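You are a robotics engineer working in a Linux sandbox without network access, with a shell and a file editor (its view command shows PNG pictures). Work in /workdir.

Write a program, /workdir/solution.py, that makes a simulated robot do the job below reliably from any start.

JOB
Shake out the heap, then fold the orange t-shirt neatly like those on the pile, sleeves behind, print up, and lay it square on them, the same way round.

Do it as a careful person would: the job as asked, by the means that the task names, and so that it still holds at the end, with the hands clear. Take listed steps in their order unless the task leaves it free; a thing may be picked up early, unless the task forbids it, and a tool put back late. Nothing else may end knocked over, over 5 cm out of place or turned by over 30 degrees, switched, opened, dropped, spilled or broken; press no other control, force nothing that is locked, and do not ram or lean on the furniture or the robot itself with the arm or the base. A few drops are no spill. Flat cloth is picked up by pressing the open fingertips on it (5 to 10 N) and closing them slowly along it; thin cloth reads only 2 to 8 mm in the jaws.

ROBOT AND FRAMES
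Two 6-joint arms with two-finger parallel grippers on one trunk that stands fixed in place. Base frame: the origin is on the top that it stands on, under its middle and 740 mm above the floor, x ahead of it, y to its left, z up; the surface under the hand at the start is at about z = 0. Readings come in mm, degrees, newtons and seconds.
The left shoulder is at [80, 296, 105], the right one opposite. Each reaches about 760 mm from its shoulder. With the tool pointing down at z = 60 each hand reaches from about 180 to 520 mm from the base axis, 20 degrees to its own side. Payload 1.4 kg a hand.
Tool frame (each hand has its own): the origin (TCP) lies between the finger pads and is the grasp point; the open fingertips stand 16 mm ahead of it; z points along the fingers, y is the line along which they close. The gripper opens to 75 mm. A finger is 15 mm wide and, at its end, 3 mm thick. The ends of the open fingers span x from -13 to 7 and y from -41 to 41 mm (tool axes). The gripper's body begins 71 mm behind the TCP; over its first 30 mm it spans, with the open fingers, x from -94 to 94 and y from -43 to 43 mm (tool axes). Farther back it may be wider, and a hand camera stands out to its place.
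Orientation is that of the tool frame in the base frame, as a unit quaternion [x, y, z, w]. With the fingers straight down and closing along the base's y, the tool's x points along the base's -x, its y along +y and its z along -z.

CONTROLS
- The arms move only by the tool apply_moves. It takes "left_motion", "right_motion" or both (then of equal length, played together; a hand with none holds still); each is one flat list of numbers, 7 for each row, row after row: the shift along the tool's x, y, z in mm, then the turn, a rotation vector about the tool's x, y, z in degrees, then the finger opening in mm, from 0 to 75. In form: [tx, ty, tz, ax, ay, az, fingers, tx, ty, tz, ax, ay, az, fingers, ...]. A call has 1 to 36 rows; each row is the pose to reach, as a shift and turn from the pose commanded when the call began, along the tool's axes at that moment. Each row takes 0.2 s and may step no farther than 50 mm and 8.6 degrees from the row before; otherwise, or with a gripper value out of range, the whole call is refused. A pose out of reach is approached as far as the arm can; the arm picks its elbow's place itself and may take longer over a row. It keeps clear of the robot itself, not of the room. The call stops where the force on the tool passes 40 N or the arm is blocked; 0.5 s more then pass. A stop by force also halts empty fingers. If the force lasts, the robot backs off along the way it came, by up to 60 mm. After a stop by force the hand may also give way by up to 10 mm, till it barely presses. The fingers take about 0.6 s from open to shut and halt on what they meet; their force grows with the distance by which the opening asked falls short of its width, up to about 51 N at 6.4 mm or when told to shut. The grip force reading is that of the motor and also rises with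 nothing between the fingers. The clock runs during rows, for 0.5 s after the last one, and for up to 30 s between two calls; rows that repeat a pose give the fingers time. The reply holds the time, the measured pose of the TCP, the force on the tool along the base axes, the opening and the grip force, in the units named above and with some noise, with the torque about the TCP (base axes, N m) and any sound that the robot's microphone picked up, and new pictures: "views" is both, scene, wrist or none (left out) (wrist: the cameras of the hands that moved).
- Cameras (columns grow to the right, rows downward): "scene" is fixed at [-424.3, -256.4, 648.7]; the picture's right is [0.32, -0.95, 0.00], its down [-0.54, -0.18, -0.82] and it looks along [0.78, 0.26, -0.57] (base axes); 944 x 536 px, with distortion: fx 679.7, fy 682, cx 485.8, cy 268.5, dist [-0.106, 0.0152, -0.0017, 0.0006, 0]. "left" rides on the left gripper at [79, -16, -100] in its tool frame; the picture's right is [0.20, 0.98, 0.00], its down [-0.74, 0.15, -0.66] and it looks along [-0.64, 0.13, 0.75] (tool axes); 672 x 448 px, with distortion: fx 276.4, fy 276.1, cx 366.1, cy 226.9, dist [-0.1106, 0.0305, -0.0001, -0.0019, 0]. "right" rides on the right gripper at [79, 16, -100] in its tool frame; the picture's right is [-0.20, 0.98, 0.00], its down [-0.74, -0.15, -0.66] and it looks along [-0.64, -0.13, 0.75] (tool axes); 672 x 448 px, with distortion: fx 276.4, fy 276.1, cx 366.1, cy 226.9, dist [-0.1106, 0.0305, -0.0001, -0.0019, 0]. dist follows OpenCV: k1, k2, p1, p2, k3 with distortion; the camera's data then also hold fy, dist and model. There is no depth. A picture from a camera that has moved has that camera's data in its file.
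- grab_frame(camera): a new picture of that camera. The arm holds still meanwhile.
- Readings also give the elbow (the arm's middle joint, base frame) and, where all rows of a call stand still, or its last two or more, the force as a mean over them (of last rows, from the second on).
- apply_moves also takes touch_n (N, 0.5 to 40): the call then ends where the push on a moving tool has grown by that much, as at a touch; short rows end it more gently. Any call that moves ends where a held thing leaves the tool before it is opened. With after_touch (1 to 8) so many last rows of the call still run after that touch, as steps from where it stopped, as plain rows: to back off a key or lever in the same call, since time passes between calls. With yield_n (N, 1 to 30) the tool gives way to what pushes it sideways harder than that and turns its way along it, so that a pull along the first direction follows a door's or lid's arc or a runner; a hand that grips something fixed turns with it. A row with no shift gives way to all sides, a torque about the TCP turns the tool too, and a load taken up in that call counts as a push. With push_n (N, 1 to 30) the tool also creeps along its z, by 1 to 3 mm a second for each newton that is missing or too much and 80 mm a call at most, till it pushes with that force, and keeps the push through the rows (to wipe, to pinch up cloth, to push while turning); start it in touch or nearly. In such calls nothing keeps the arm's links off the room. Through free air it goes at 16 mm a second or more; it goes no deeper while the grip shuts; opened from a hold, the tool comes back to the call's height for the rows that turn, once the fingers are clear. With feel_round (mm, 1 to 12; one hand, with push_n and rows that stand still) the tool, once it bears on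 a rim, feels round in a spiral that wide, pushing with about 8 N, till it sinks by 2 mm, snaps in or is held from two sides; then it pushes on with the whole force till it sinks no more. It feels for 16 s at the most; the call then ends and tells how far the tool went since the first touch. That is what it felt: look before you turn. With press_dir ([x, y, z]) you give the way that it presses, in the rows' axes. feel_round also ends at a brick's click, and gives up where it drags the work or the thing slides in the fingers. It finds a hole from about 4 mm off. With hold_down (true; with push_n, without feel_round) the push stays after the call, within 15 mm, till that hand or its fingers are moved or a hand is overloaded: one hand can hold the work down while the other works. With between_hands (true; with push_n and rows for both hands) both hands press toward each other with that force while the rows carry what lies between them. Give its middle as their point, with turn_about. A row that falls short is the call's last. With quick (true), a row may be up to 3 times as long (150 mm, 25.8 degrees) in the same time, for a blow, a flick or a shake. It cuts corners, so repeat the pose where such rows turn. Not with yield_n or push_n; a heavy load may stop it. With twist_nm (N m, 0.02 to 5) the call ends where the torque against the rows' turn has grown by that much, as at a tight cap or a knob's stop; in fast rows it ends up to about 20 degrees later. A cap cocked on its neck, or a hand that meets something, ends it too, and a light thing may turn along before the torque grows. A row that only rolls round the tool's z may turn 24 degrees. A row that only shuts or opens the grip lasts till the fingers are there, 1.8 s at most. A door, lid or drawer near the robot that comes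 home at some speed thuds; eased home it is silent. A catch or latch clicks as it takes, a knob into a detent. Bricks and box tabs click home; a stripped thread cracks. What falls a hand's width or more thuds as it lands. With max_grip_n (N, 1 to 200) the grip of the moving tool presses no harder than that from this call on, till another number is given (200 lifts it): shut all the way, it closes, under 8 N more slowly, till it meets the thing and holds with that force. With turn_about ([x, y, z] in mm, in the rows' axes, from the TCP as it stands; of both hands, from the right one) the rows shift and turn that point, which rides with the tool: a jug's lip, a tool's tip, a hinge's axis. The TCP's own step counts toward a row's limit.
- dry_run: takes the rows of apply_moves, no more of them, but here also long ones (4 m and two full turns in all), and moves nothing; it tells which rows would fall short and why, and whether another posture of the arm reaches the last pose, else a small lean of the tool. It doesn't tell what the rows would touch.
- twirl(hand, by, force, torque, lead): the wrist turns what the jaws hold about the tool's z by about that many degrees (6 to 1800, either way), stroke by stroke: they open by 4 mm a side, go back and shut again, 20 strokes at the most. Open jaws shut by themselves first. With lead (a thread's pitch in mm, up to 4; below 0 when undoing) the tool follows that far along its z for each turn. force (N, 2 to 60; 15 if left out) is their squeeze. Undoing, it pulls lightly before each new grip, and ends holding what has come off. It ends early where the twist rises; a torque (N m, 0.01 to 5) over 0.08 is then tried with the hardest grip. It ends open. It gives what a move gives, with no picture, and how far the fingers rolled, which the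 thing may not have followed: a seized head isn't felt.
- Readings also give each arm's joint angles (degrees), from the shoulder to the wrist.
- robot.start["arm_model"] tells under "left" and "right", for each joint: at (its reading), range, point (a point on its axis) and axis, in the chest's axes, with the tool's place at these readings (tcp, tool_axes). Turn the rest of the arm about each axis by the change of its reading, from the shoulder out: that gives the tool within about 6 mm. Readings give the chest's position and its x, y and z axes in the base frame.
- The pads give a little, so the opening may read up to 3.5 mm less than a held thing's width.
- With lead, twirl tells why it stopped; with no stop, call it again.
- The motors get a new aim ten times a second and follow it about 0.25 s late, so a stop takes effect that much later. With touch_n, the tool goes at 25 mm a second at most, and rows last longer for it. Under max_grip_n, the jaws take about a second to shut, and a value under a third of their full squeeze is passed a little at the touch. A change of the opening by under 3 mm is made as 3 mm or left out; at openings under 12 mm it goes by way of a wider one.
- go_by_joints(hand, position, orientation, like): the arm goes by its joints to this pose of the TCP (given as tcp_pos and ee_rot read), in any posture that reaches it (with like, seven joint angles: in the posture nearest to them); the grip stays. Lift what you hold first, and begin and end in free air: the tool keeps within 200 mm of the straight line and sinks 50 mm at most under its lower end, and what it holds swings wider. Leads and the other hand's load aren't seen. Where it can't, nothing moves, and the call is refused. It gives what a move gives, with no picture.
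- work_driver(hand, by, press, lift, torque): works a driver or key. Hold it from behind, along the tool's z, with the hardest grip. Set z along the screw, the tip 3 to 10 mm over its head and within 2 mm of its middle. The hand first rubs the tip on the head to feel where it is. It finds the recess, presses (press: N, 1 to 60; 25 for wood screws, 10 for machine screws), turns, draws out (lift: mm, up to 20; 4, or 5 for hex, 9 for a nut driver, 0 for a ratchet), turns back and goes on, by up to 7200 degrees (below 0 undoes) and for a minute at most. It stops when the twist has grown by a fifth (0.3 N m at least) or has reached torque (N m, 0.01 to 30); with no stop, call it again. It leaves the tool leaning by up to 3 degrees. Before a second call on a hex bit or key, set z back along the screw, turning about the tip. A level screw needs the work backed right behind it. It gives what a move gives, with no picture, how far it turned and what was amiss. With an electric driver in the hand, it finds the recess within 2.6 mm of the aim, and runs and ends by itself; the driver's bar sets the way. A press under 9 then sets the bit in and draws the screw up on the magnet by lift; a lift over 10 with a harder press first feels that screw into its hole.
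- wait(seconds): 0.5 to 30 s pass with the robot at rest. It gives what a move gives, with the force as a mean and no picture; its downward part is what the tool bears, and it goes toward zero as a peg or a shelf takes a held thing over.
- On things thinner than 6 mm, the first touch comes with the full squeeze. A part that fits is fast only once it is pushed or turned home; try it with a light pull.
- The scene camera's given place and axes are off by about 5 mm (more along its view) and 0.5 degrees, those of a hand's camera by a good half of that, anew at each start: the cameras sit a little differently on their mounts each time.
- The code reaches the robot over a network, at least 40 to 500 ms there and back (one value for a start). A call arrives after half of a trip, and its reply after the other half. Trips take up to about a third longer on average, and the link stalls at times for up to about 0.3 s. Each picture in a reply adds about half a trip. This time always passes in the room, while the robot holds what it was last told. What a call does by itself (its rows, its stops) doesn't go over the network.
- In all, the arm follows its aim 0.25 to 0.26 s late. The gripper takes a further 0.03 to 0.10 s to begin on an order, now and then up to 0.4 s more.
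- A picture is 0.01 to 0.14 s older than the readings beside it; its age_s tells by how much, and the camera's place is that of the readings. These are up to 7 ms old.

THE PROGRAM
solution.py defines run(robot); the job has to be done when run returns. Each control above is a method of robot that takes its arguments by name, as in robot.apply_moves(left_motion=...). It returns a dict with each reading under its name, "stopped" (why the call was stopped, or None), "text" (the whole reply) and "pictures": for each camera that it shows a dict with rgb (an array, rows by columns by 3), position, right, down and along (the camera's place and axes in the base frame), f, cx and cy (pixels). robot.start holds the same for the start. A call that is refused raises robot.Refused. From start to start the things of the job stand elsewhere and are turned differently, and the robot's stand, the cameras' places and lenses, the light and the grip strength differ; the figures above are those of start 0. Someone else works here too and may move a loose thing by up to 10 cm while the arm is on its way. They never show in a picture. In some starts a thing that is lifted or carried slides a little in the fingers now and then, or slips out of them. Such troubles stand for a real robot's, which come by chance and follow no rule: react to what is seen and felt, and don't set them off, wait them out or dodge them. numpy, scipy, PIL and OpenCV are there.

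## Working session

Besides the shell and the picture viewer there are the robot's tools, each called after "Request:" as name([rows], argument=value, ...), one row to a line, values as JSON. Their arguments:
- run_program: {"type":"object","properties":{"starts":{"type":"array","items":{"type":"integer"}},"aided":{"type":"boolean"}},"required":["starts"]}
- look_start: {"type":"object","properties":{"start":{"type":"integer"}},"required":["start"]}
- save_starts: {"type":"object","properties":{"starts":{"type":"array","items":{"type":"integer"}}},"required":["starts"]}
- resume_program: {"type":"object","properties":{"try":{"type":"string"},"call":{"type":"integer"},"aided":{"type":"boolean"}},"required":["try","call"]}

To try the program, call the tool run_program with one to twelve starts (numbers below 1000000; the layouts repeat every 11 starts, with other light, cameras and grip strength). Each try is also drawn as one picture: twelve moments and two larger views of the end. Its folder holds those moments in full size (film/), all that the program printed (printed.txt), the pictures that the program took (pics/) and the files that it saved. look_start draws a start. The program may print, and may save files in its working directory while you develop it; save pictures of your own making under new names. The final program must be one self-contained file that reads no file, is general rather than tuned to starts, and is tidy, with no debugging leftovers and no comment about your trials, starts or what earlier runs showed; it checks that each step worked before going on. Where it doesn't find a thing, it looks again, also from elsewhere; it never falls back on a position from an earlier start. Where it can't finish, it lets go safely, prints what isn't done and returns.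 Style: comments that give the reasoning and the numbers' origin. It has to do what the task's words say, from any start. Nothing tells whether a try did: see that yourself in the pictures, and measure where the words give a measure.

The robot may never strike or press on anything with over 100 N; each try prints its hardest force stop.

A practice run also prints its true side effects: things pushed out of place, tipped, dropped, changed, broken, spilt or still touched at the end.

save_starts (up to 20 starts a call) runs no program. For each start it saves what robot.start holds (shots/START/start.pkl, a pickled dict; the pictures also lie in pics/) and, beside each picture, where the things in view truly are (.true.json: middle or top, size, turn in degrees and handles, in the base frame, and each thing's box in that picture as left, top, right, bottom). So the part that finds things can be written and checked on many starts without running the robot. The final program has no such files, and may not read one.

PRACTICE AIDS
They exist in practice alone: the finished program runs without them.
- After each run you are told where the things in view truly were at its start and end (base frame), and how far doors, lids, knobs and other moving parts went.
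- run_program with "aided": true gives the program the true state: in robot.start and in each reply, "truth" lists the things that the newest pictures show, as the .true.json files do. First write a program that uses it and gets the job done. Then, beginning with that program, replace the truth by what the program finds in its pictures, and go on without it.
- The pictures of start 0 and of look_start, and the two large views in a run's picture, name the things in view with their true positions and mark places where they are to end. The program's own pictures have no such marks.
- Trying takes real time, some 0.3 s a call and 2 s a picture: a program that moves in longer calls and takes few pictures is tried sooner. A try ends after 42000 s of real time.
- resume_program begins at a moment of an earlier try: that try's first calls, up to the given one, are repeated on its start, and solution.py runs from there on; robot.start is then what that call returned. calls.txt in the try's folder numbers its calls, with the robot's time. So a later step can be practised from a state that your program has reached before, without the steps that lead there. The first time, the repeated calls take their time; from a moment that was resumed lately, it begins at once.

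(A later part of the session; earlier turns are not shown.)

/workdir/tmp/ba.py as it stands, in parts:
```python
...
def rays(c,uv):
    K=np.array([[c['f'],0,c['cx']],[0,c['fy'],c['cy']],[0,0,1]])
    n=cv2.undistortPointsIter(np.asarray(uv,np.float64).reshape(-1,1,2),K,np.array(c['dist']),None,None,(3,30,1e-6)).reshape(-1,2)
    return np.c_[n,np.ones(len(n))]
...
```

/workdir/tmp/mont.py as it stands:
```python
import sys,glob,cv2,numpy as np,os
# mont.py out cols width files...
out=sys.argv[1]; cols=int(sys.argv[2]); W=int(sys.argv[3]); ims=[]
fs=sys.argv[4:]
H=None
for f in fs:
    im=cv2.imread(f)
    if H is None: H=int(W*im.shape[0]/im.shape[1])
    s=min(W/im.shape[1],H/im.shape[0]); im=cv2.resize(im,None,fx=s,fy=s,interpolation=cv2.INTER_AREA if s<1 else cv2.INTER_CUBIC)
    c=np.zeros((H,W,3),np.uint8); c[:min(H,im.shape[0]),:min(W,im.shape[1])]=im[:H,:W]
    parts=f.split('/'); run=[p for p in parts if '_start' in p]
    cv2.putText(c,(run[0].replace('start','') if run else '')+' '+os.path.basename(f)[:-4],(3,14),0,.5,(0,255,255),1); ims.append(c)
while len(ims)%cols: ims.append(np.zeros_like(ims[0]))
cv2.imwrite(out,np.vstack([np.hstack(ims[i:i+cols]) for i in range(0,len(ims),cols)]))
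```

Request:
run_program(starts=[0,2,3,15,5,6,7,8,9,10,11,13], aided=true)

```text
start 0: the program ran to its end; ended at 102 s after 32 calls; force stops 0; side effects: rag tee is still touched; picture: runs/008_start0/film.png
truly, at the start (base frame, mm): small orange t-shirt middle [188.0, -86.0, 22.0], its own corners (two of the hem, then the upper outer ends) [[276.0, -80.0, 2.0], [216.0, -10.0, 10.0], [134.0, 6.0, 15.0], [207.0, -190.0, 1.0]], the middle of its top edge [96.0, -26.0, 7.0], 23% lying open; folded blue t-shirt middle [179.0, -508.0, 30.0], turned -112.0 degrees; folded grey t-shirt middle [178.0, -517.0, 10.0], turned -115.0 degrees
truly, at the end (base frame, mm): small orange t-shirt middle [272.0, -4.0, 14.0], its own corners (two of the hem, then the upper outer ends) [[366.0, -51.0, 26.0], [315.0, -159.0, 15.0], [245.0, -203.0, 1.0], [265.0, 232.0, 10.0]], the middle of its top edge [189.0, 15.0, 2.0], 41% lying open; folded blue t-shirt middle [179.0, -508.0, 30.0], turned -112.0 degrees; folded grey t-shirt middle [178.0, -517.0, 10.0], turned -115.0 degrees
^^^^^^^^^^^^^^^^^^^^^^^^^^^^^^^^^^^^^^^^^^^^^^^^^^^^^^^^^^^^^^^^^^
  File "solution.py", line 620, in go
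    raise Trouble("a move was cut short: " + why)
<run_path>.Trouble: a move was cut short: stopped in row 6 (left hand): the held thing left the tool; the commanded pose is now the measured one

start 2: the program ran to its end; ended at 141 s after 46 calls; force stops 0; side effects: rag tee is still touched; picture: runs/008_start2/film.png
truly, at the start (base frame, mm): small orange t-shirt middle [171.0, -87.0, 22.0], its own corners (two of the hem, then the upper outer ends) [[167.0, 1.0, 2.0], [95.0, -57.0, 10.0], [78.0, -138.0, 15.0], [275.0, -70.0, 1.0]], the middle of its top edge [109.0, -178.0, 7.0], 24% lying open; folded blue t-shirt middle [134.0, -521.0, 30.0], turned -76.0 degrees; folded grey t-shirt middle [141.0, -522.0, 10.0], turned -79.0 degrees
truly, at the end (base frame, mm): small orange t-shirt middle [253.0, -175.0, 148.0], its own corners (two of the hem, then the upper outer ends) [[226.0, -197.0, 345.0], [328.0, -232.0, 164.0], [220.0, -101.0, 3.0], [176.0, -130.0, 83.0]], the middle of its top edge [330.0, -152.0, 12.0], 14% lying open
))
                                           ~~~~~~~~^^
  File "solution.py", line 717, in spread
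    self.check_hold(HANDS)
    ~~~~~~~~~~~~~~~^^^^^^^
  File "solution.py", line 680, in check_hold
    raise Trouble("the %s hand holds no cloth" % h)
<run_path>.Trouble: the left hand holds no cloth

start 3: the program ran to its end; ended at 111 s after 38 calls; force stops 0; side effects: rag tee is still touched; picture: runs/008_start3/film.png
truly, at the start (base frame, mm): small orange t-shirt middle [189.0, -86.0, 22.0], its own corners (two of the hem, then the upper outer ends) [[277.0, -90.0, 2.0], [225.0, -14.0, 10.0], [145.0, 11.0, 15.0], [197.0, -192.0, 1.0]], the middle of its top edge [103.0, -18.0, 7.0], 24% lying open; folded blue t-shirt middle [114.0, -507.0, 30.0], turned -99.0 degrees; folded grey t-shirt middle [117.0, -515.0, 10.0], turned -102.0 degrees
truly, at the end (base frame, mm): small orange t-shirt middle [171.0, 33.0, 326.0], its own corners (two of the hem, then the upper outer ends) [[146.0, -206.0, 336.0], [162.0, -6.0, 204.0], [171.0, 192.0, 331.0], [204.0, -43.0, 179.0]], the middle of its top edge [181.0, 161.0, 294.0], 19% lying open
^^^^^^^^^^^^^^^^^^^^^^^^^^^^^^^^^^^^^^^^^^^^
  File "solution.py", line 620, in go
    raise Trouble("a move was cut short: " + why)
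<run_path>.Trouble: a move was cut short: stopped in row 4 (left hand): the arm was blocked (forearm on something outside); the commanded pose is now the measured one

start 15: the program ran to its end; ended at 106 s after 38 calls; force stops 0; side effects: rag tee is still touched; picture: runs/008_start15/film.png
truly, at the start (base frame, mm): small orange t-shirt middle [168.0, -92.0, 22.0], its own corners (two of the hem, then the upper outer ends) [[125.0, -14.0, 2.0], [87.0, -98.0, 10.0], [107.0, -179.0, 15.0], [254.0, -30.0, 1.0]], the middle of its top edge [153.0, -201.0, 7.0], 24% lying open; folded blue t-shirt middle [214.0, -496.0, 30.0], turned -69.0 degrees; folded grey t-shirt middle [221.0, -496.0, 10.0], turned -72.0 degrees
truly, at the end (base frame, mm): small orange t-shirt middle [159.0, 4.0, 290.0], its own corners (two of the hem, then the upper outer ends) [[135.0, 222.0, 332.0], [142.0, 40.0, 213.0], [134.0, -224.0, 328.0], [183.0, 113.0, 119.0]], the middle of its top edge [176.0, -110.0, 188.0], 20% lying open; folded blue t-shirt middle [214.0, -496.0, 30.0], turned -69.0 degrees
^^^^^^^^^^^^^^^^^^^^^^^^^^^^^^^^^^^^^^^^^^^^
  File "solution.py", line 620, in go
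    raise Trouble("a move was cut short: " + why)
<run_path>.Trouble: a move was cut short: stopped in row 5 (left hand): the arm was blocked (forearm on something outside); the commanded pose is now the measured one

start 5: the program ran to its end; ended at 97 s after 32 calls; force stops 0; side effects: rag tee is still touched; picture: runs/008_start5/film.png
truly, at the start (base frame, mm): small orange t-shirt middle [169.0, -89.0, 22.0], its own corners (two of the hem, then the upper outer ends) [[147.0, -4.0, 2.0], [89.0, -75.0, 10.0], [89.0, -159.0, 15.0], [268.0, -50.0, 1.0]], the middle of its top edge [128.0, -191.0, 7.0], 24% lying open; folded blue t-shirt middle [220.0, -482.0, 30.0], turned -88.0 degrees; folded grey t-shirt middle [227.0, -488.0, 10.0], turned -90.0 degrees
truly, at the end (base frame, mm): small orange t-shirt middle [269.0, 8.0, 15.0], its own corners (two of the hem, then the upper outer ends) [[263.0, 242.0, 2.0], [378.0, 69.0, 2.0], [335.0, -159.0, 11.0], [279.0, 3.0, 1.0]], the middle of its top edge [245.0, -151.0, 17.0], 38% lying open; folded blue t-shirt middle [220.0, -482.0, 30.0], turned -88.0 degrees; folded grey t-shirt middle [227.0, -488.0, 10.0], turned -90.0 degrees
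^^^^^^^^^^^^^^^^^^^^^^^^^^^^^^^^^^^^^^^^^^^^^^^^^^^^^^^^^^^^^^^^^^
  File "solution.py", line 620, in go
    raise Trouble("a move was cut short: " + why)
<run_path>.Trouble: a move was cut short: stopped in row 6 (left hand): the held thing left the tool; the commanded pose is now the measured one

start 6: the program ran to its end; ended at 121 s after 38 calls; force stops 0; side effects: rag tee is still touched; picture: runs/008_start6/film.png
truly, at the start (base frame, mm): small orange t-shirt middle [172.0, -86.0, 22.0], its own corners (two of the hem, then the upper outer ends) [[186.0, 2.0, 2.0], [104.0, -41.0, 10.0], [71.0, -118.0, 15.0], [278.0, -89.0, 1.0]], the middle of its top edge [95.0, -163.0, 7.0], 24% lying open; folded blue t-shirt middle [151.0, -509.0, 30.0], turned -91.0 degrees; folded grey t-shirt middle [157.0, -516.0, 10.0], turned -93.0 degrees
truly, at the end (base frame, mm): small orange t-shirt middle [137.0, -3.0, 278.0], its own corners (two of the hem, then the upper outer ends) [[120.0, -18.0, 182.0], [118.0, -198.0, 329.0], [162.0, -113.0, 107.0], [128.0, 215.0, 311.0]], the middle of its top edge [153.0, 105.0, 189.0], 19% lying open
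^^^^^^^^^^^^^^^^^^^^^^^^^^^^^^^^^^^^^^^^^^^^
  File "solution.py", line 620, in go
    raise Trouble("a move was cut short: " + why)
<run_path>.Trouble: a move was cut short: stopped in row 7 (left hand): the arm was blocked (forearm on something outside); the commanded pose is now the measured one

start 7: the program ran to its end; ended at 28 s after 13 calls; force stops 0; side effects: none; picture: runs/008_start7/film.png
truly, at the start (base frame, mm): small orange t-shirt middle [169.0, -89.0, 22.0], its own corners (two of the hem, then the upper outer ends) [[148.0, -3.0, 2.0], [89.0, -74.0, 10.0], [88.0, -158.0, 15.0], [268.0, -51.0, 1.0]], the middle of its top edge [127.0, -190.0, 7.0], 24% lying open; folded blue t-shirt middle [131.0, -514.0, 30.0], turned -84.0 degrees; folded grey t-shirt middle [138.0, -518.0, 10.0], turned -87.0 degrees
truly, at the end (base frame, mm): small orange t-shirt middle [169.0, -89.0, 22.0], its own corners (two of the hem, then the upper outer ends) [[148.0, -3.0, 2.0], [89.0, -74.0, 10.0], [88.0, -158.0, 15.0], [268.0, -51.0, 1.0]], the middle of its top edge [127.0, -190.0, 7.0], 24% lying open; folded blue t-shirt middle [131.0, -514.0, 30.0], turned -84.0 degrees; folded grey t-shirt middle [138.0, -518.0, 10.0], turned -87.0 degrees
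h: self.raised(h, -4, q[h]) for h in grasps}, "rows": 2})
            ^^^^^^^^^^^^^^^^^^^^^^^^^^^^^^^^^^^^^^^^^^^^^^^^^^^^^^^^^^^^^
  File "solution.py", line 620, in go
    raise Trouble("a move was cut short: " + why)
<run_path>.Trouble: a move was cut short: the right hand fell short of its path

start 8: the program ran to its end; ended at 88 s after 32 calls; force stops 0; side effects: rag tee is still touched; picture: runs/008_start8/film.png
truly, at the start (base frame, mm): small orange t-shirt middle [168.0, -93.0, 22.0], its own corners (two of the hem, then the upper outer ends) [[121.0, -17.0, 2.0], [88.0, -103.0, 10.0], [112.0, -183.0, 15.0], [251.0, -26.0, 1.0]], the middle of its top edge [159.0, -202.0, 7.0], 24% lying open; folded blue t-shirt middle [184.0, -505.0, 30.0], turned -87.0 degrees; folded grey t-shirt middle [191.0, -511.0, 10.0], turned -89.0 degrees
truly, at the end (base frame, mm): small orange t-shirt middle [269.0, 49.0, 16.0], its own corners (two of the hem, then the upper outer ends) [[170.0, -84.0, 2.0], [297.0, -139.0, 10.0], [232.0, 42.0, 9.0], [293.0, 69.0, 1.0]], the middle of its top edge [266.0, 213.0, 8.0], 36% lying open; folded blue t-shirt middle [184.0, -505.0, 30.0], turned -87.0 degrees; folded grey t-shirt middle [191.0, -511.0, 10.0], turned -89.0 degrees
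^^^^^^^^^^^^^^^^^^^^^^^^^^^^^^^^^^^^^^^^^^^^^^^^^^^^^^^^^^^^^^^^^^
  File "solution.py", line 620, in go
    raise Trouble("a move was cut short: " + why)
<run_path>.Trouble: a move was cut short: stopped in row 3 (left hand): the held thing left the tool; the commanded pose is now the measured one

start 9: the program ran to its end; ended at 105 s after 38 calls; force stops 0; side effects: rag tee is still touched; picture: runs/008_start9/film.png
truly, at the start (base frame, mm): small orange t-shirt middle [186.0, -106.0, 22.0], its own corners (two of the hem, then the upper outer ends) [[156.0, -189.0, 2.0], [244.0, -162.0, 10.0], [291.0, -94.0, 15.0], [82.0, -82.0, 1.0]], the middle of its top edge [277.0, -45.0, 7.0], 24% lying open; folded blue t-shirt middle [219.0, -471.0, 30.0], turned -95.0 degrees; folded grey t-shirt middle [223.0, -478.0, 10.0], turned -98.0 degrees
truly, at the end (base frame, mm): small orange t-shirt middle [165.0, 3.0, 279.0], its own corners (two of the hem, then the upper outer ends) [[173.0, 157.0, 114.0], [148.0, -111.0, 80.0], [169.0, -194.0, 372.0], [166.0, 199.0, 345.0]], the middle of its top edge [133.0, 0.0, 323.0], 18% lying open; folded blue t-shirt middle [219.0, -471.0, 30.0], turned -95.0 degrees
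^^^^^^^^^^^^^^^^^^^^^^^^^^^^^^^^^^^^^^^^^^^^
  File "solution.py", line 620, in go
    raise Trouble("a move was cut short: " + why)
<run_path>.Trouble: a move was cut short: stopped in row 4 (left hand): the arm was blocked (forearm on something outside); the commanded pose is now the measured one

start 10: the program ran to its end; ended at 154 s after 45 calls; force stops 0; side effects: rag tee is still touched; picture: runs/008_start10/film.png
truly, at the start (base frame, mm): small orange t-shirt middle [179.0, -107.0, 22.0], its own corners (two of the hem, then the upper outer ends) [[109.0, -161.0, 2.0], [197.0, -186.0, 10.0], [274.0, -154.0, 15.0], [105.0, -32.0, 1.0]], the middle of its top edge [288.0, -105.0, 7.0], 24% lying open; folded blue t-shirt middle [80.0, -512.0, 30.0], turned -76.0 degrees; folded grey t-shirt middle [87.0, -513.0, 10.0], turned -78.0 degrees
truly, at the end (base frame, mm): small orange t-shirt middle [250.0, -119.0, 157.0], its own corners (two of the hem, then the upper outer ends) [[246.0, -132.0, 102.0], [240.0, -152.0, 2.0], [200.0, -31.0, 1.0], [234.0, -140.0, 341.0]], the middle of its top edge [191.0, -160.0, 168.0], 18% lying open
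))
                                           ~~~~~~~~^^
  File "solution.py", line 717, in spread
    self.check_hold(HANDS)
    ~~~~~~~~~~~~~~~^^^^^^^
  File "solution.py", line 680, in check_hold
    raise Trouble("the %s hand holds no cloth" % h)
<run_path>.Trouble: the left hand holds no cloth

start 11: the program ran to its end; ended at 135 s after 50 calls; force stops 0; side effects: rag tee is still touched; picture: runs/008_start11/film.png
truly, at the start (base frame, mm): small orange t-shirt middle [188.0, -86.0, 22.0], its own corners (two of the hem, then the upper outer ends) [[276.0, -80.0, 2.0], [216.0, -10.0, 10.0], [134.0, 6.0, 15.0], [207.0, -190.0, 1.0]], the middle of its top edge [96.0, -26.0, 7.0], 23% lying open; folded blue t-shirt middle [179.0, -508.0, 30.0], turned -112.0 degrees; folded grey t-shirt middle [178.0, -517.0, 10.0], turned -115.0 degrees
truly, at the end (base frame, mm): small orange t-shirt middle [154.0, -5.0, 278.0], its own corners (two of the hem, then the upper outer ends) [[122.0, -139.0, 94.0], [140.0, 142.0, 110.0], [173.0, 217.0, 363.0], [155.0, -233.0, 336.0]], the middle of its top edge [163.0, 3.0, 284.0], 20% lying open
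^^^^^^^^^^^^^^^^
            {**self.abreast(end, half, 12), "pace": 0.7})
            ^^^^^^^^^^^^^^^^^^^^^^^^^^^^^^^^^^^^^^^^^^^^^
  File "solution.py", line 620, in go
    raise Trouble("a move was cut short: " + why)
<run_path>.Trouble: a move was cut short: the left hand fell short of its path

start 13: the program ran to its end; ended at 99 s after 32 calls; force stops 0; side effects: rag tee is still touched; picture: runs/008_start13/film.png
truly, at the start (base frame, mm): small orange t-shirt middle [171.0, -87.0, 22.0], its own corners (two of the hem, then the upper outer ends) [[167.0, 1.0, 2.0], [95.0, -57.0, 10.0], [78.0, -138.0, 15.0], [275.0, -70.0, 1.0]], the middle of its top edge [109.0, -178.0, 7.0], 24% lying open; folded blue t-shirt middle [134.0, -521.0, 30.0], turned -76.0 degrees; folded grey t-shirt middle [141.0, -522.0, 10.0], turned -79.0 degrees
truly, at the end (base frame, mm): small orange t-shirt middle [277.0, 29.0, 17.0], its own corners (two of the hem, then the upper outer ends) [[266.0, 242.0, 8.0], [280.0, 78.0, 9.0], [230.0, -138.0, 1.0], [235.0, 32.0, 1.0]], the middle of its top edge [265.0, -113.0, 5.0], 30% lying open
^^^^^^^^^^^^^^^^^^^^^^^^^^^^^^^^^^^^^^^^^^^^^^^^^^^^^^^^^^^^^^^^^
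  File "solution.py", line 620, in go
    raise Trouble("a move was cut short: " + why)
<run_path>.Trouble: a move was cut short: stopped in row 7 (right hand): the held thing left the tool; the commanded pose is now the measured one
```

```bash
cd /workdir; cut -c1-230 runs/008_start11/log.txt; for s in 0 2 3 15 5 6 7 8 9 10 13; do echo == $s; grep -E "calib|span|level" runs/008_start$s/log.txt | cut -c1-250 | sed 's/array//g; s/np.float64//g'; done; python3 tmp/mont.py tmp/a.png 5 400 $(for s in 0 2 3 15 5 6 8 9 10 11 13; do for v in 02 03 04; do ls runs/008_start$s/v$v*.jpg 2>/dev/null; done; done)
```

```text
#1 go_by 0 rows t=0.8 wall=2 
#1   truth {'top_z': 56.0, 'own_corners': [[276.0, -80.0, 2.0], [216.0, -10.0, 10.0], [134.0, 6.0, 15.0], [207.0, -190.0, 1.0]], 'lies_open': 0.23, 'neck': [96.0, -26.0, 7.0]}
#2 go_by 0 rows t=1.6 wall=3 
#2   truth {'top_z': 56.0, 'own_corners': [[276.0, -80.0, 2.0], [216.0, -10.0, 10.0], [134.0, 6.0, 15.0], [207.0, -190.0, 1.0]], 'lies_open': 0.23, 'neck': [96.0, -26.0, 7.0]}
#3 apply 14 rows t=5.2 wall=9  | l [305. 242. 210.] F[ 0.  0. -2.] o75.0 g0 | r [ 306. -242.  210.] F[-0.  0. -1.] o75.0 g0
#3   truth {'top_z': 56.0, 'own_corners': [[276.0, -80.0, 2.0], [216.0, -10.0, 10.0], [134.0, 6.0, 15.0], [207.0, -190.0, 1.0]], 'lies_open': 0.23, 'neck': [96.0, -26.0, 7.0]}
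#4   truth {'top_z': 56.0, 'own_corners': [[276.0, -80.0, 2.0], [216.0, -10.0, 10.0], [134.0, 6.0, 15.0], [207.0, -190.0, 1.0]], 'lies_open': 0.23, 'neck': [96.0, -26.0, 7.0]}
#5   truth {'top_z': 56.0, 'own_corners': [[276.0, -80.0, 2.0], [216.0, -10.0, 10.0], [134.0, 6.0, 15.0], [207.0, -190.0, 1.0]], 'lies_open': 0.23, 'neck': [96.0, -26.0, 7.0]}
#6 apply 20 rows t=10.3 wall=20  | l [377. 293. 202.] F[ 2. -0.  1.] o75.0 g0 | r [ 377. -293.  202.] F[ 0. -0. -0.] o75.0 g0
#6   truth {'top_z': 56.0, 'own_corners': [[276.0, -80.0, 2.0], [216.0, -10.0, 10.0], [134.0, 6.0, 15.0], [207.0, -190.0, 1.0]], 'lies_open': 0.23, 'neck': [96.0, -26.0, 7.0]}
#7   truth {'top_z': 56.0, 'own_corners': [[276.0, -80.0, 2.0], [216.0, -10.0, 10.0], [134.0, 6.0, 15.0], [207.0, -190.0, 1.0]], 'lies_open': 0.23, 'neck': [96.0, -26.0, 7.0]}
#8   truth {'top_z': 56.0, 'own_corners': [[276.0, -80.0, 2.0], [216.0, -10.0, 10.0], [134.0, 6.0, 15.0], [207.0, -190.0, 1.0]], 'lies_open': 0.23, 'neck': [96.0, -26.0, 7.0]}
#9 apply 11 rows t=13.5 wall=28  | l [256. 129. 312.] F[-0.  0. -1.] o75.0 g0 | r [ 256. -129.  313.] F[-0. -0. -0.] o75.0 g0
#9   truth {'top_z': 56.0, 'own_corners': [[276.0, -80.0, 2.0], [216.0, -10.0, 10.0], [134.0, 6.0, 15.0], [207.0, -190.0, 1.0]], 'lies_open': 0.23, 'neck': [96.0, -26.0, 7.0]}
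#10   truth {'top_z': 56.0, 'own_corners': [[276.0, -80.0, 2.0], [216.0, -10.0, 10.0], [134.0, 6.0, 15.0], [207.0, -190.0, 1.0]], 'lies_open': 0.23, 'neck': [96.0, -26.0, 7.0]}
#11   truth {'top_z': 56.0, 'own_corners': [[276.0, -80.0, 2.0], [216.0, -10.0, 10.0], [134.0, 6.0, 15.0], [207.0, -190.0, 1.0]], 'lies_open': 0.23, 'neck': [96.0, -26.0, 7.0]}
#12   truth {'top_z': 56.0, 'own_corners': [[276.0, -80.0, 2.0], [216.0, -10.0, 10.0], [134.0, 6.0, 15.0], [207.0, -190.0, 1.0]], 'lies_open': 0.23, 'neck': [96.0, -26.0, 7.0]}
calib 724 [(array([ 0.1, -0.1, -0. ,  2.1, -0.2, -1. ]), array([ 8.9, -0.7, -4.3])), (array([-0. , -0.3, -0.1, -0.8,  0.1,  0.7]), array([-4.1,  0. , -1.1]))] 448.0 460.0 -744.0
  view 1 heap call 12 area 12792 unseen 0.00 pale 588
#13 apply 28 rows t=25.5 wall=75  | l [224. 305. 238.] F[-0. -1.  0.] o75.0 g0 | r [ 217. -184.   21.] F[-1.  0. 10.] o39.0 g0
#13   truth {'top_z': 55.0, 'own_corners': [[276.0, -80.0, 2.0], [214.0, -11.0, 16.0], [134.0, 6.0, 16.0], [205.0, -189.0, 1.0]], 'lies_open': 0.24, 'neck': [96.0, -26.0, 7.0]}
#14 apply 10 rows t=33.1 wall=252  | r [ 215. -186.   21.] F[-1.  1.  8.] o4.5 g6
#14   truth {'top_z': 56.0, 'own_corners': [[276.0, -80.0, 2.0], [210.0, -15.0, 15.0], [129.0, 1.0, 19.0], [211.0, -191.0, 1.0]], 'lies_open': 0.23, 'neck': [93.0, -34.0, 8.0]}
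level {'right': np.float64(4.889635186279467)}
#15 apply 19 rows t=37.6 wall=336  | r [253.  64. 512.] F[ 0. -1. -1.] o2.2 g51
#15   truth {'top_z': 546.0, 'own_corners': [[321.0, 92.0, 379.0], [266.0, 188.0, 375.0], [212.0, 94.0, 278.0], [242.0, 76.0, 498.0]], 'lies_open': 0.13, 'neck': [264.0, 100.0, 319.0]}
#16 apply 6 rows t=41.0 wall=392  | r [253.  64. 511.] F[ 0.  0. -0.] o2.2 g51
#16   truth {'top_z': 545.0, 'own_corners': [[309.0, 74.0, 376.0], [269.0, 163.0, 361.0], [210.0, 50.0, 280.0], [242.0, 76.0, 497.0]], 'lies_open': 0.13, 'neck': [255.0, 81.0, 318.0]}
#17 apply 18 rows t=45.2 wall=460  | r [ 255. -218.   37.] F[1. 0. 0.] o2.2 g51
#17   truth {'top_z': 58.0, 'own_corners': [[305.0, -130.0, 2.0], [267.0, -28.0, 30.0], [169.0, 7.0, 6.0], [243.0, -213.0, 14.0]], 'lies_open': 0.28, 'neck': [231.0, -40.0, 2.0]}
#18 apply 6 rows t=47.5 wall=489  | r [ 252. -218.  104.] F[-1. -0. -2.] o30.2 g0
#18   truth {'top_z': 52.0, 'own_corners': [[305.0, -130.0, 2.0], [267.0, -25.0, 23.0], [169.0, 8.0, 5.0], [243.0, -212.0, 8.0]], 'lies_open': 0.28, 'neck': [230.0, -40.0, 2.0]}
#19 apply 18 rows t=51.8 wall=500  | l [256. 130. 312.] F[-1.  0. -0.] o75.0 g0 | r [ 255. -129.  311.] F[ 0.  1. -0.] o75.0 g0
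#19   truth {'top_z': 52.0, 'own_corners': [[305.0, -130.0, 2.0], [267.0, -25.0, 23.0], [169.0, 8.0, 5.0], [243.0, -212.0, 8.0]], 'lies_open': 0.28, 'neck': [230.0, -40.0, 2.0]}
#20   truth {'top_z': 52.0, 'own_corners': [[305.0, -130.0, 2.0], [267.0, -25.0, 23.0], [169.0, 8.0, 5.0], [243.0, -212.0, 8.0]], 'lies_open': 0.28, 'neck': [230.0, -40.0, 2.0]}
#21   truth {'top_z': 52.0, 'own_corners': [[305.0, -130.0, 2.0], [267.0, -25.0, 23.0], [169.0, 8.0, 5.0], [243.0, -212.0, 8.0]], 'lies_open': 0.28, 'neck': [230.0, -40.0, 2.0]}
  view 2 trail1 call 21 area 30652 unseen 0.00 pale 1532
#22 apply 24 rows t=58.0 wall=519  | l [168. -17.  19.] F[ 1. -0.  7.] o40.0 g0 | r [ 224. -304.  240.] F[0. 0. 1.] o75.0 g0
#22   truth {'top_z': 45.0, 'own_corners': [[305.0, -130.0, 2.0], [268.0, -26.0, 20.0], [169.0, 8.0, 5.0], [243.0, -212.0, 8.0]], 'lies_open': 0.28, 'neck': [230.0, -40.0, 1.0]}
#23 apply 10 rows t=61.3 wall=572  | l [165. -19.  20.] F[-1.  0.  4.] o3.0 g51
#23   truth {'top_z': 45.0, 'own_corners': [[305.0, -130.0, 2.0], [266.0, -25.0, 20.0], [167.0, 0.0, 13.0], [243.0, -212.0, 8.0]], 'lies_open': 0.27, 'neck': [230.0, -40.0, 1.0]}
level {'left': np.float64(1.0069962968432495)}
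#24 apply 15 rows t=65.1 wall=630  | l [241. -67. 526.] F[-0.  1. -2.] o3.0 g51
#24   truth {'top_z': 540.0, 'own_corners': [[295.0, -47.0, 99.0], [216.0, -162.0, 254.0], [248.0, -67.0, 503.0], [264.0, -139.0, 140.0]], 'lies_open': 0.12, 'neck': [298.0, -50.0, 349.0]}
#25 apply 6 rows t=68.0 wall=668  | l [240. -68. 526.] F[-0.  1. -2.] o3.0 g51
#25   truth {'top_z': 539.0, 'own_corners': [[243.0, -26.0, 98.0], [270.0, -165.0, 255.0], [249.0, -68.0, 502.0], [279.0, -107.0, 136.0]], 'lies_open': 0.12, 'neck': [270.0, -27.0, 350.0]}
#26 apply 18 rows t=72.3 wall=729  | l [253. 212.  41.] F[-1. -1.  1.] o3.0 g51
#26   truth {'top_z': 41.0, 'own_corners': [[258.0, -128.0, 1.0], [299.0, -79.0, 21.0], [246.0, 221.0, 36.0], [310.0, -176.0, 4.0]], 'lies_open': 0.46, 'neck': [276.0, 55.0, 2.0]}
#27 apply 6 rows t=74.3 wall=751  | l [250. 213. 107.] F[-2.  0. -1.] o29.8 g0
#27   truth {'top_z': 40.0, 'own_corners': [[258.0, -128.0, 1.0], [299.0, -79.0, 21.0], [255.0, 238.0, 13.0], [310.0, -176.0, 4.0]], 'lies_open': 0.47, 'neck': [276.0, 55.0, 2.0]}
#28 apply 18 rows t=78.7 wall=758  | l [255. 129. 312.] F[-1. -0. -0.] o74.8 g0 | r [ 255. -130.  313.] F[-1. -0. -1.] o75.0 g0
#28   truth {'top_z': 40.0, 'own_corners': [[258.0, -128.0, 1.0], [299.0, -79.0, 21.0], [255.0, 238.0, 13.0], [310.0, -176.0, 4.0]], 'lies_open': 0.47, 'neck': [276.0, 55.0, 2.0]}
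#29   truth {'top_z': 40.0, 'own_corners': [[258.0, -128.0, 1.0], [299.0, -79.0, 21.0], [255.0, 238.0, 13.0], [310.0, -176.0, 4.0]], 'lies_open': 0.47, 'neck': [276.0, 55.0, 2.0]}
#30   truth {'top_z': 40.0, 'own_corners': [[258.0, -128.0, 1.0], [299.0, -79.0, 21.0], [255.0, 238.0, 13.0], [310.0, -176.0, 4.0]], 'lies_open': 0.47, 'neck': [276.0, 55.0, 2.0]}
  view 3 trail2 call 30 area 25324 unseen 0.00 pale 860
#31 apply 26 rows t=85.3 wall=780  | l [254. 221.  18.] F[-1.  0.  7.] o40.0 g0 | r [ 320. -173.   18.] F[-0.  0.  6.] o39.0 g0
#31   truth {'top_z': 38.0, 'own_corners': [[258.0, -128.0, 1.0], [300.0, -79.0, 21.0], [257.0, 239.0, 7.0], [310.0, -176.0, 1.0]], 'lies_open': 0.47, 'neck': [276.0, 55.0, 2.0]}
#32 apply 10 rows t=89.4 wall=844  | l [251. 220.  18.] F[-1. -2.  9.] o3.2 g51 | r [ 322. -174.   18.] F[ 0. -0.  5.] o3.2 g52
#32   truth {'top_z': 38.0, 'own_corners': [[258.0, -128.0, 2.0], [300.0, -79.0, 23.0], [250.0, 234.0, 14.0], [320.0, -178.0, 1.0]], 'lies_open': 0.45, 'neck': [277.0, 52.0, 2.0]}
level {'left': np.float64(-1.051535903703929), 'right': np.float64(2.347606030290107)}
#33 apply 11 rows t=92.4 wall=898  | l [224. 187. 386.] F[-0. -1. -1.] o3.2 g51 | r [ 230. -189.  372.] F[-1.  1.  1.] o3.2 g50
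#33   truth {'top_z': 407.0, 'own_corners': [[225.0, -177.0, 171.0], [232.0, 94.0, 127.0], [222.0, 195.0, 367.0], [232.0, -179.0, 360.0]], 'lies_open': 0.21, 'neck': [247.0, 19.0, 294.0]}
#34 apply 4 rows t=93.9 wall=926  | l [224. 187. 389.] F[ 0.  1. -2.] o3.2 g51 | r [ 229. -191.  374.] F[-1.  0. -1.] o3.2 g51
#34   truth {'top_z': 409.0, 'own_corners': [[241.0, -172.0, 163.0], [244.0, 101.0, 126.0], [222.0, 195.0, 369.0], [231.0, -181.0, 362.0]], 'lies_open': 0.19, 'neck': [254.0, 17.0, 297.0]}
#35 apply 2 rows t=96.2 wall=966 stopped in row 2 (right hand): the force on the tool changed by as much as was asked; the commanded pose now lies on the row's line, as far along as the tool got | l [222. 205. 387.] F[ 0. -2. -1.]
#35   truth {'top_z': 408.0, 'own_corners': [[241.0, -159.0, 155.0], [236.0, 112.0, 133.0], [220.0, 211.0, 368.0], [232.0, -199.0, 365.0]], 'lies_open': 0.13, 'neck': [254.0, 14.0, 324.0]}
#36 apply 1 rows t=97.0 wall=979  | l [224. 204. 386.] F[ 1. -1.  0.] o3.2 g51 | r [ 230. -207.  373.] F[ 0.  0. -2.] o3.2 g51
#36   truth {'top_z': 406.0, 'own_corners': [[241.0, -158.0, 150.0], [237.0, 114.0, 130.0], [222.0, 211.0, 367.0], [233.0, -199.0, 361.0]], 'lies_open': 0.15, 'neck': [258.0, 15.0, 319.0]}
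#37 apply 6 rows t=98.9 wall=1010  | l [225. 203. 387.] F[ 0. -0. -2.] o3.2 g52 | r [ 232. -207.  370.] F[ 0.  0. -2.] o3.2 g52
#37   truth {'top_z': 407.0, 'own_corners': [[243.0, -155.0, 145.0], [238.0, 116.0, 129.0], [222.0, 210.0, 368.0], [236.0, -199.0, 358.0]], 'lies_open': 0.16, 'neck': [259.0, 15.0, 317.0]}
#38 apply 23 rows t=104.4 wall=1098  | l [394. 206.  36.] F[-1. -2.  0.] o3.2 g51 | r [ 394. -213.   23.] F[0. 2. 0.] o3.2 g51
#38   truth {'top_z': 51.0, 'own_corners': [[197.0, -153.0, 10.0], [190.0, 118.0, 1.0], [389.0, 210.0, 21.0], [399.0, -209.0, 9.0]], 'lies_open': 0.66, 'neck': [374.0, 12.0, 2.0]}
#39 apply 6 rows t=106.8 wall=1128  | l [393. 216. 100.] F[-1.  1. -1.] o29.8 g0 | r [ 392. -222.   86.] F[-1. -0. -1.] o30.2 g0
#39   truth {'top_z': 31.0, 'own_corners': [[208.0, -163.0, 2.0], [190.0, 118.0, 1.0], [410.0, 235.0, 15.0], [415.0, -186.0, 1.0]], 'lies_open': 0.69, 'neck': [366.0, 31.0, 2.0]}
span 393.8856974484608
#40 apply 18 rows t=111.1 wall=1139  | l [261. 138. 311.] F[-1. -1. -1.] o74.8 g0 | r [ 259. -136.  308.] F[-0.  0. -0.] o75.0 g0
#40   truth {'top_z': 31.0, 'own_corners': [[208.0, -163.0, 2.0], [190.0, 118.0, 1.0], [410.0, 235.0, 15.0], [415.0, -186.0, 1.0]], 'lies_open': 0.69, 'neck': [366.0, 31.0, 2.0]}
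#41   truth {'top_z': 31.0, 'own_corners': [[208.0, -163.0, 2.0], [190.0, 118.0, 1.0], [410.0, 235.0, 15.0], [415.0, -186.0, 1.0]], 'lies_open': 0.69, 'neck': [366.0, 31.0, 2.0]}
#42   truth {'top_z': 31.0, 'own_corners': [[208.0, -163.0, 2.0], [190.0, 118.0, 1.0], [410.0, 235.0, 15.0], [415.0, -186.0, 1.0]], 'lies_open': 0.69, 'neck': [366.0, 31.0, 2.0]}
  view 4 spread1 call 42 area 80724 unseen 0.00 pale 10256
#43 apply 35 rows t=119.8 wall=1168  | l [415. 242.  25.] F[-0.  0.  2.] o41.2 g0 | r [ 427. -185.   20.] F[-7. -2.  7.] o39.5 g0
#43   truth {'top_z': 32.0, 'own_corners': [[208.0, -163.0, 2.0], [190.0, 118.0, 1.0], [418.0, 239.0, 1.0], [421.0, -187.0, 1.0]], 'lies_open': 0.69, 'neck': [366.0, 31.0, 2.0]}
#44 apply 10 rows t=122.5 wall=1212  | l [416. 242.  26.] F[-0.  0.  2.] o1.2 g51 | r [ 425. -183.   16.] F[0. 0. 0.] o2.0 g50
#44   truth {'top_z': 28.0, 'own_corners': [[208.0, -163.0, 2.0], [190.0, 118.0, 1.0], [419.0, 243.0, 1.0], [419.0, -195.0, 7.0]], 'lies_open': 0.69, 'neck': [366.0, 32.0, 2.0]}
level {'left': np.float64(4.02877546636452), 'right': np.float64(14.189104225861929)}
#45 apply 20 rows t=127.4 wall=1268  | l [226. 211. 386.] F[-0. -0. -1.] o1.2 g51 | r [ 231. -213.  372.] F[-1.  1.  0.] o2.0 g51
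#45   truth {'top_z': 407.0, 'own_corners': [[217.0, -137.0, 97.0], [222.0, 146.0, 113.0], [244.0, 205.0, 380.0], [229.0, -214.0, 358.0]], 'lies_open': 0.2, 'neck': [237.0, 11.0, 282.0]}
#46 apply 4 rows t=128.8 wall=1284  | l [224. 212. 386.] F[ 0.  1. -0.] o1.2 g50 | r [ 232. -213.  373.] F[-0.  0. -0.] o2.0 g51
#46   truth {'top_z': 409.0, 'own_corners': [[232.0, -137.0, 98.0], [229.0, 146.0, 112.0], [240.0, 208.0, 382.0], [229.0, -215.0, 360.0]], 'lies_open': 0.17, 'neck': [236.0, 12.0, 287.0]}
#47 apply 1 rows t=130.5 wall=1300  | l [224. 226. 387.] F[-1. -0.  0.] o1.2 g51 | r [ 232. -227.  374.] F[1. 1. 0.] o2.0 g51
#47   truth {'top_z': 407.0, 'own_corners': [[212.0, -139.0, 115.0], [226.0, 141.0, 125.0], [242.0, 221.0, 381.0], [230.0, -226.0, 359.0]], 'lies_open': 0.18, 'neck': [239.0, 10.0, 306.0]}
#48 apply 1 rows t=131.3 wall=1308  | l [224. 224. 386.] F[-0. -1. -1.] o1.2 g51 | r [ 232. -226.  374.] F[-1. -1. -2.] o2.0 g51
#48   truth {'top_z': 407.0, 'own_corners': [[214.0, -140.0, 114.0], [226.0, 140.0, 124.0], [241.0, 219.0, 381.0], [230.0, -226.0, 360.0]], 'lies_open': 0.17, 'neck': [239.0, 10.0, 304.0]}
#49 apply 6 rows t=133.2 wall=1325  | l [225. 222. 387.] F[ 0. -1.  0.] o1.2 g52 | r [ 232. -226.  371.] F[ 0. -0. -1.] o2.0 g51
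#49   truth {'top_z': 409.0, 'own_corners': [[214.0, -140.0, 113.0], [221.0, 142.0, 124.0], [241.0, 219.0, 382.0], [230.0, -226.0, 358.0]], 'lies_open': 0.18, 'neck': [232.0, 10.0, 305.0]}
#50 apply 24 rows t=134.8 wall=1341  | l [161. 226. 368.] F[ 1. -1. -1.] o1.2 g51 | r [ 154. -229.  350.] F[0. 2. 2.] o2.0 g51 left hand out of reach, approached as far as the arm can
#50   truth {'top_z': 389.0, 'own_corners': [[112.0, -138.0, 95.0], [130.0, 143.0, 110.0], [173.0, 217.0, 363.0], [155.0, -233.0, 337.0]], 'lies_open': 0.22, 'neck': [162.0, 3.0, 284.0]}
Traceback (most recent call last):
  File "solution.py", line 789, in run
    try: experiment(Spy(robot))
         ~~~~~~~~~~^^^^^^^^^^^^
  File "solution.py", line 822, in experiment
    log('level', w.pinch(gs)); log('span', w.spread())
                                           ~~~~~~~~^^
  File "solution.py", line 726, in spread
    self.go(self.abreast(start, half, 330), {**self.abreast(start + 0.55 * (end - start), half, 130), "pace": 0.8},
    ~~~~~~~^^^^^^^^^^^^^^^^^^^^^^^^^^^^^^^^^^^^^^^^^^^^^^^^^^^^^^^^^^^^^^^^^^^^^^^^^^^^^^^^^^^^^^^^^^^^^^^^^^^^^^^^
  File "solution.py", line 620, in go
    raise Trouble("a move was cut short: " + why)
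<run_path>.Trouble: a move was cut short: the left hand fell short of its path

== 0
calib 850 [(([ 0. , -0.1, -0.1,  2.3, -0.4, -1.5]), ([ 9.8, -1. , -3. ])), (([ 0.1, -0.1, -0.1, -1.2,  0.3,  0.9]), ([-5.5, -1.8, -2. ]))] 444.0 460.0 -752.0
level {'right': (11.446848322958308)}
level {'left': (2.196629643355612)}
    log('level', w.pinch(gs)); log('span', w.spread())
    self.go({h: self.raised(h, level[h] - press, q[h]) for h in grasps},
            {**{h: self.raised(h, level[h] - press - 1, q[h]) for h in grasps}, "grip": 0.0, "rows": 7},
            {**{h: self.raised(h, level[h] - press, q[h]) for h in grasps}, "rows": 2})
== 2
calib 1008 [(([-0. , -0.2, -0. ,  0.4, -0.5, -0.7]), ([ 2.8,  1.3, -3.6])), (([ 0.4, -0.2, -0.1,  3.1,  2.8, -1.1]), ([11.4,  7.8, -6.3]))] 444.0 464.0 -736.0
level {'right': (11.932207893375889)}
level {'left': (2.7833701445232073)}
level {'left': (-1.1269410153771169), 'right': (1.2587767306454296)}
span 308.17415486647434
level {'left': (5.423421743017888), 'right': (-1.0147575901542538)}
    log('level', w.pinch(gs)); log('span', w.spread())
== 3
calib 1105 [(([ 0.2, -0.1, -0.2, -0.7,  1.5,  0.5]), ([-4.6, -1. , -0.6])), (([ 0.2, -0.3, -0.3, -2.1,  0.9,  1.3]), ([-10.5,  -2. ,  -1.1]))] 444.0 464.0 -756.0
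level {'right': (4.227624716185639)}
level {'left': (6.972505977990995)}
level {'left': (2.8317180619874858), 'right': (1.9713085637920535)}
    log('level', w.pinch(gs)); log('span', w.spread())
== 15
calib 750 [(([-0.2, -0.2, -0.2, -0.7,  0.7,  2.5]), ([-4. ,  0.7, -2.6])), (([-0.2, -0.2, -0. ,  0.7, -0. , -1.1]), ([ 1.6,  2.7, -1. ]))] 444.0 468.0 -752.0
level {'right': (4.3084801739967205)}
level {'left': (1.4005010460357354)}
level {'left': (-1.671492651395317), 'right': (3.0034710860019374)}
    log('level', w.pinch(gs)); log('span', w.spread())
== 5
calib 1037 [(([-0. , -0.2, -0.1, -2.1, -0.3, -5. ]), ([-7.6, -1.7, -2.1])), (([-0.1, -0.1,  0. ,  1. , -0.7, -1.1]), ([ 4.3,  1. , -1. ]))] 444.0 464.0 -752.0
level {'right': (3.02384177615615)}
level {'left': (-0.3707340473860796)}
    log('level', w.pinch(gs)); log('span', w.spread())
    self.go({h: self.raised(h, level[h] - press, q[h]) for h in grasps},
            {**{h: self.raised(h, level[h] - press - 1, q[h]) for h in grasps}, "grip": 0.0, "rows": 7},
            {**{h: self.raised(h, level[h] - press, q[h]) for h in grasps}, "rows": 2})
== 6
calib 1111 [(([ 0. , -0.1, -0.2, -1.4,  0.5,  1. ]), ([-7.2,  0.5, -1.5])), (([-0.1, -0.2, -0. ,  1.1, -1.4, -3.7]), ([ 5.6,  1.6, -2.9]))] 448.0 460.0 -732.0
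level {'right': (12.628641609453076)}
level {'left': (2.4290132737901633)}
level {'left': (-0.3996427651381964), 'right': (0.2590502035398963)}
    log('level', w.pinch(gs)); log('span', w.spread())
== 7
calib 987 [(([ 0.2,  0. ,  0. ,  1.2, -0.3, -0.5]), ([4.7, 1.4, 0.5])), (([ 0.1, -0.2, -0.1, -0.8, -0.2, -2.8]), ([-4.2, -1.7,  1. ]))] 444.0 460.0 -760.0
    log('level', w.pinch({h: g}, hover=90)); w.trail(h)
== 8
calib 902 [(([-0. , -0.2, -0.1, -0.7, -0.2,  0.5]), ([-2.4,  1.7, -1.9])), (([-0. , -0.1, -0.1, -1.4, -0.3, -0.2]), ([-6. , -0. ,  0.5]))] 444.0 464.0 -764.0
level {'right': (13.954407553814214)}
level {'left': (3.2062292389876887)}
    log('level', w.pinch(gs)); log('span', w.spread())
    self.go({h: self.raised(h, level[h] - press, q[h]) for h in grasps},
            {**{h: self.raised(h, level[h] - press - 1, q[h]) for h in grasps}, "grip": 0.0, "rows": 7},
            {**{h: self.raised(h, level[h] - press, q[h]) for h in grasps}, "rows": 2})
== 9
calib 687 [(([ 0. , -0.2, -0.3, -3.1,  1. ,  0.6]), ([-12.7,   2.1,   0.7])), (([ 0.2, -0.2, -0. ,  3. ,  1.5,  2.7]), ([12. ,  1.7, -3.7]))] 448.0 468.0 -748.0
level {'right': (1.471661164317787)}
level {'left': (3.1880956012562116)}
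level {'left': (0.9017323175234626), 'right': (-0.8338253045885189)}
    log('level', w.pinch(gs)); log('span', w.spread())
== 10
calib 1000 [(([ 0.1, -0.2, -0.1,  0.5, -0. ,  1.9]), ([ 2. ,  0.9, -2.1])), (([-0.1, -0.2, -0.2, -2.3,  0.2,  2.7]), ([-11. ,  -3.1,   0.4]))] 444.0 460.0 -768.0
level {'right': (15.044519160854803)}
level {'left': (2.427140411433985)}
level {'left': (2.966855810729193), 'right': (7.153730974394021)}
span 310.4789120878602
level {'left': (1.3693610947834216), 'right': (4.278083619715352)}
    log('level', w.pinch(gs)); log('span', w.spread())
== 13
calib 835 [(([ 0.1, -0.1, -0.1,  0.4, -0.4, -0.8]), ([ 2. ,  2.3, -2.4])), (([ 0.2, -0.3,  0.1,  3.3,  2.9, -1.4]), ([12.7,  9.5, -7.1]))] 444.0 464.0 -740.0
level {'right': (1.8140457179771197)}
level {'left': (1.642778748482245)}
    log('level', w.pinch(gs)); log('span', w.spread())
    self.go({h: self.raised(h, level[h] - press, q[h]) for h in grasps},
            {**{h: self.raised(h, level[h] - press - 1, q[h]) for h in grasps}, "grip": 0.0, "rows": 7},
            {**{h: self.raised(h, level[h] - press, q[h]) for h in grasps}, "rows": 2})
```

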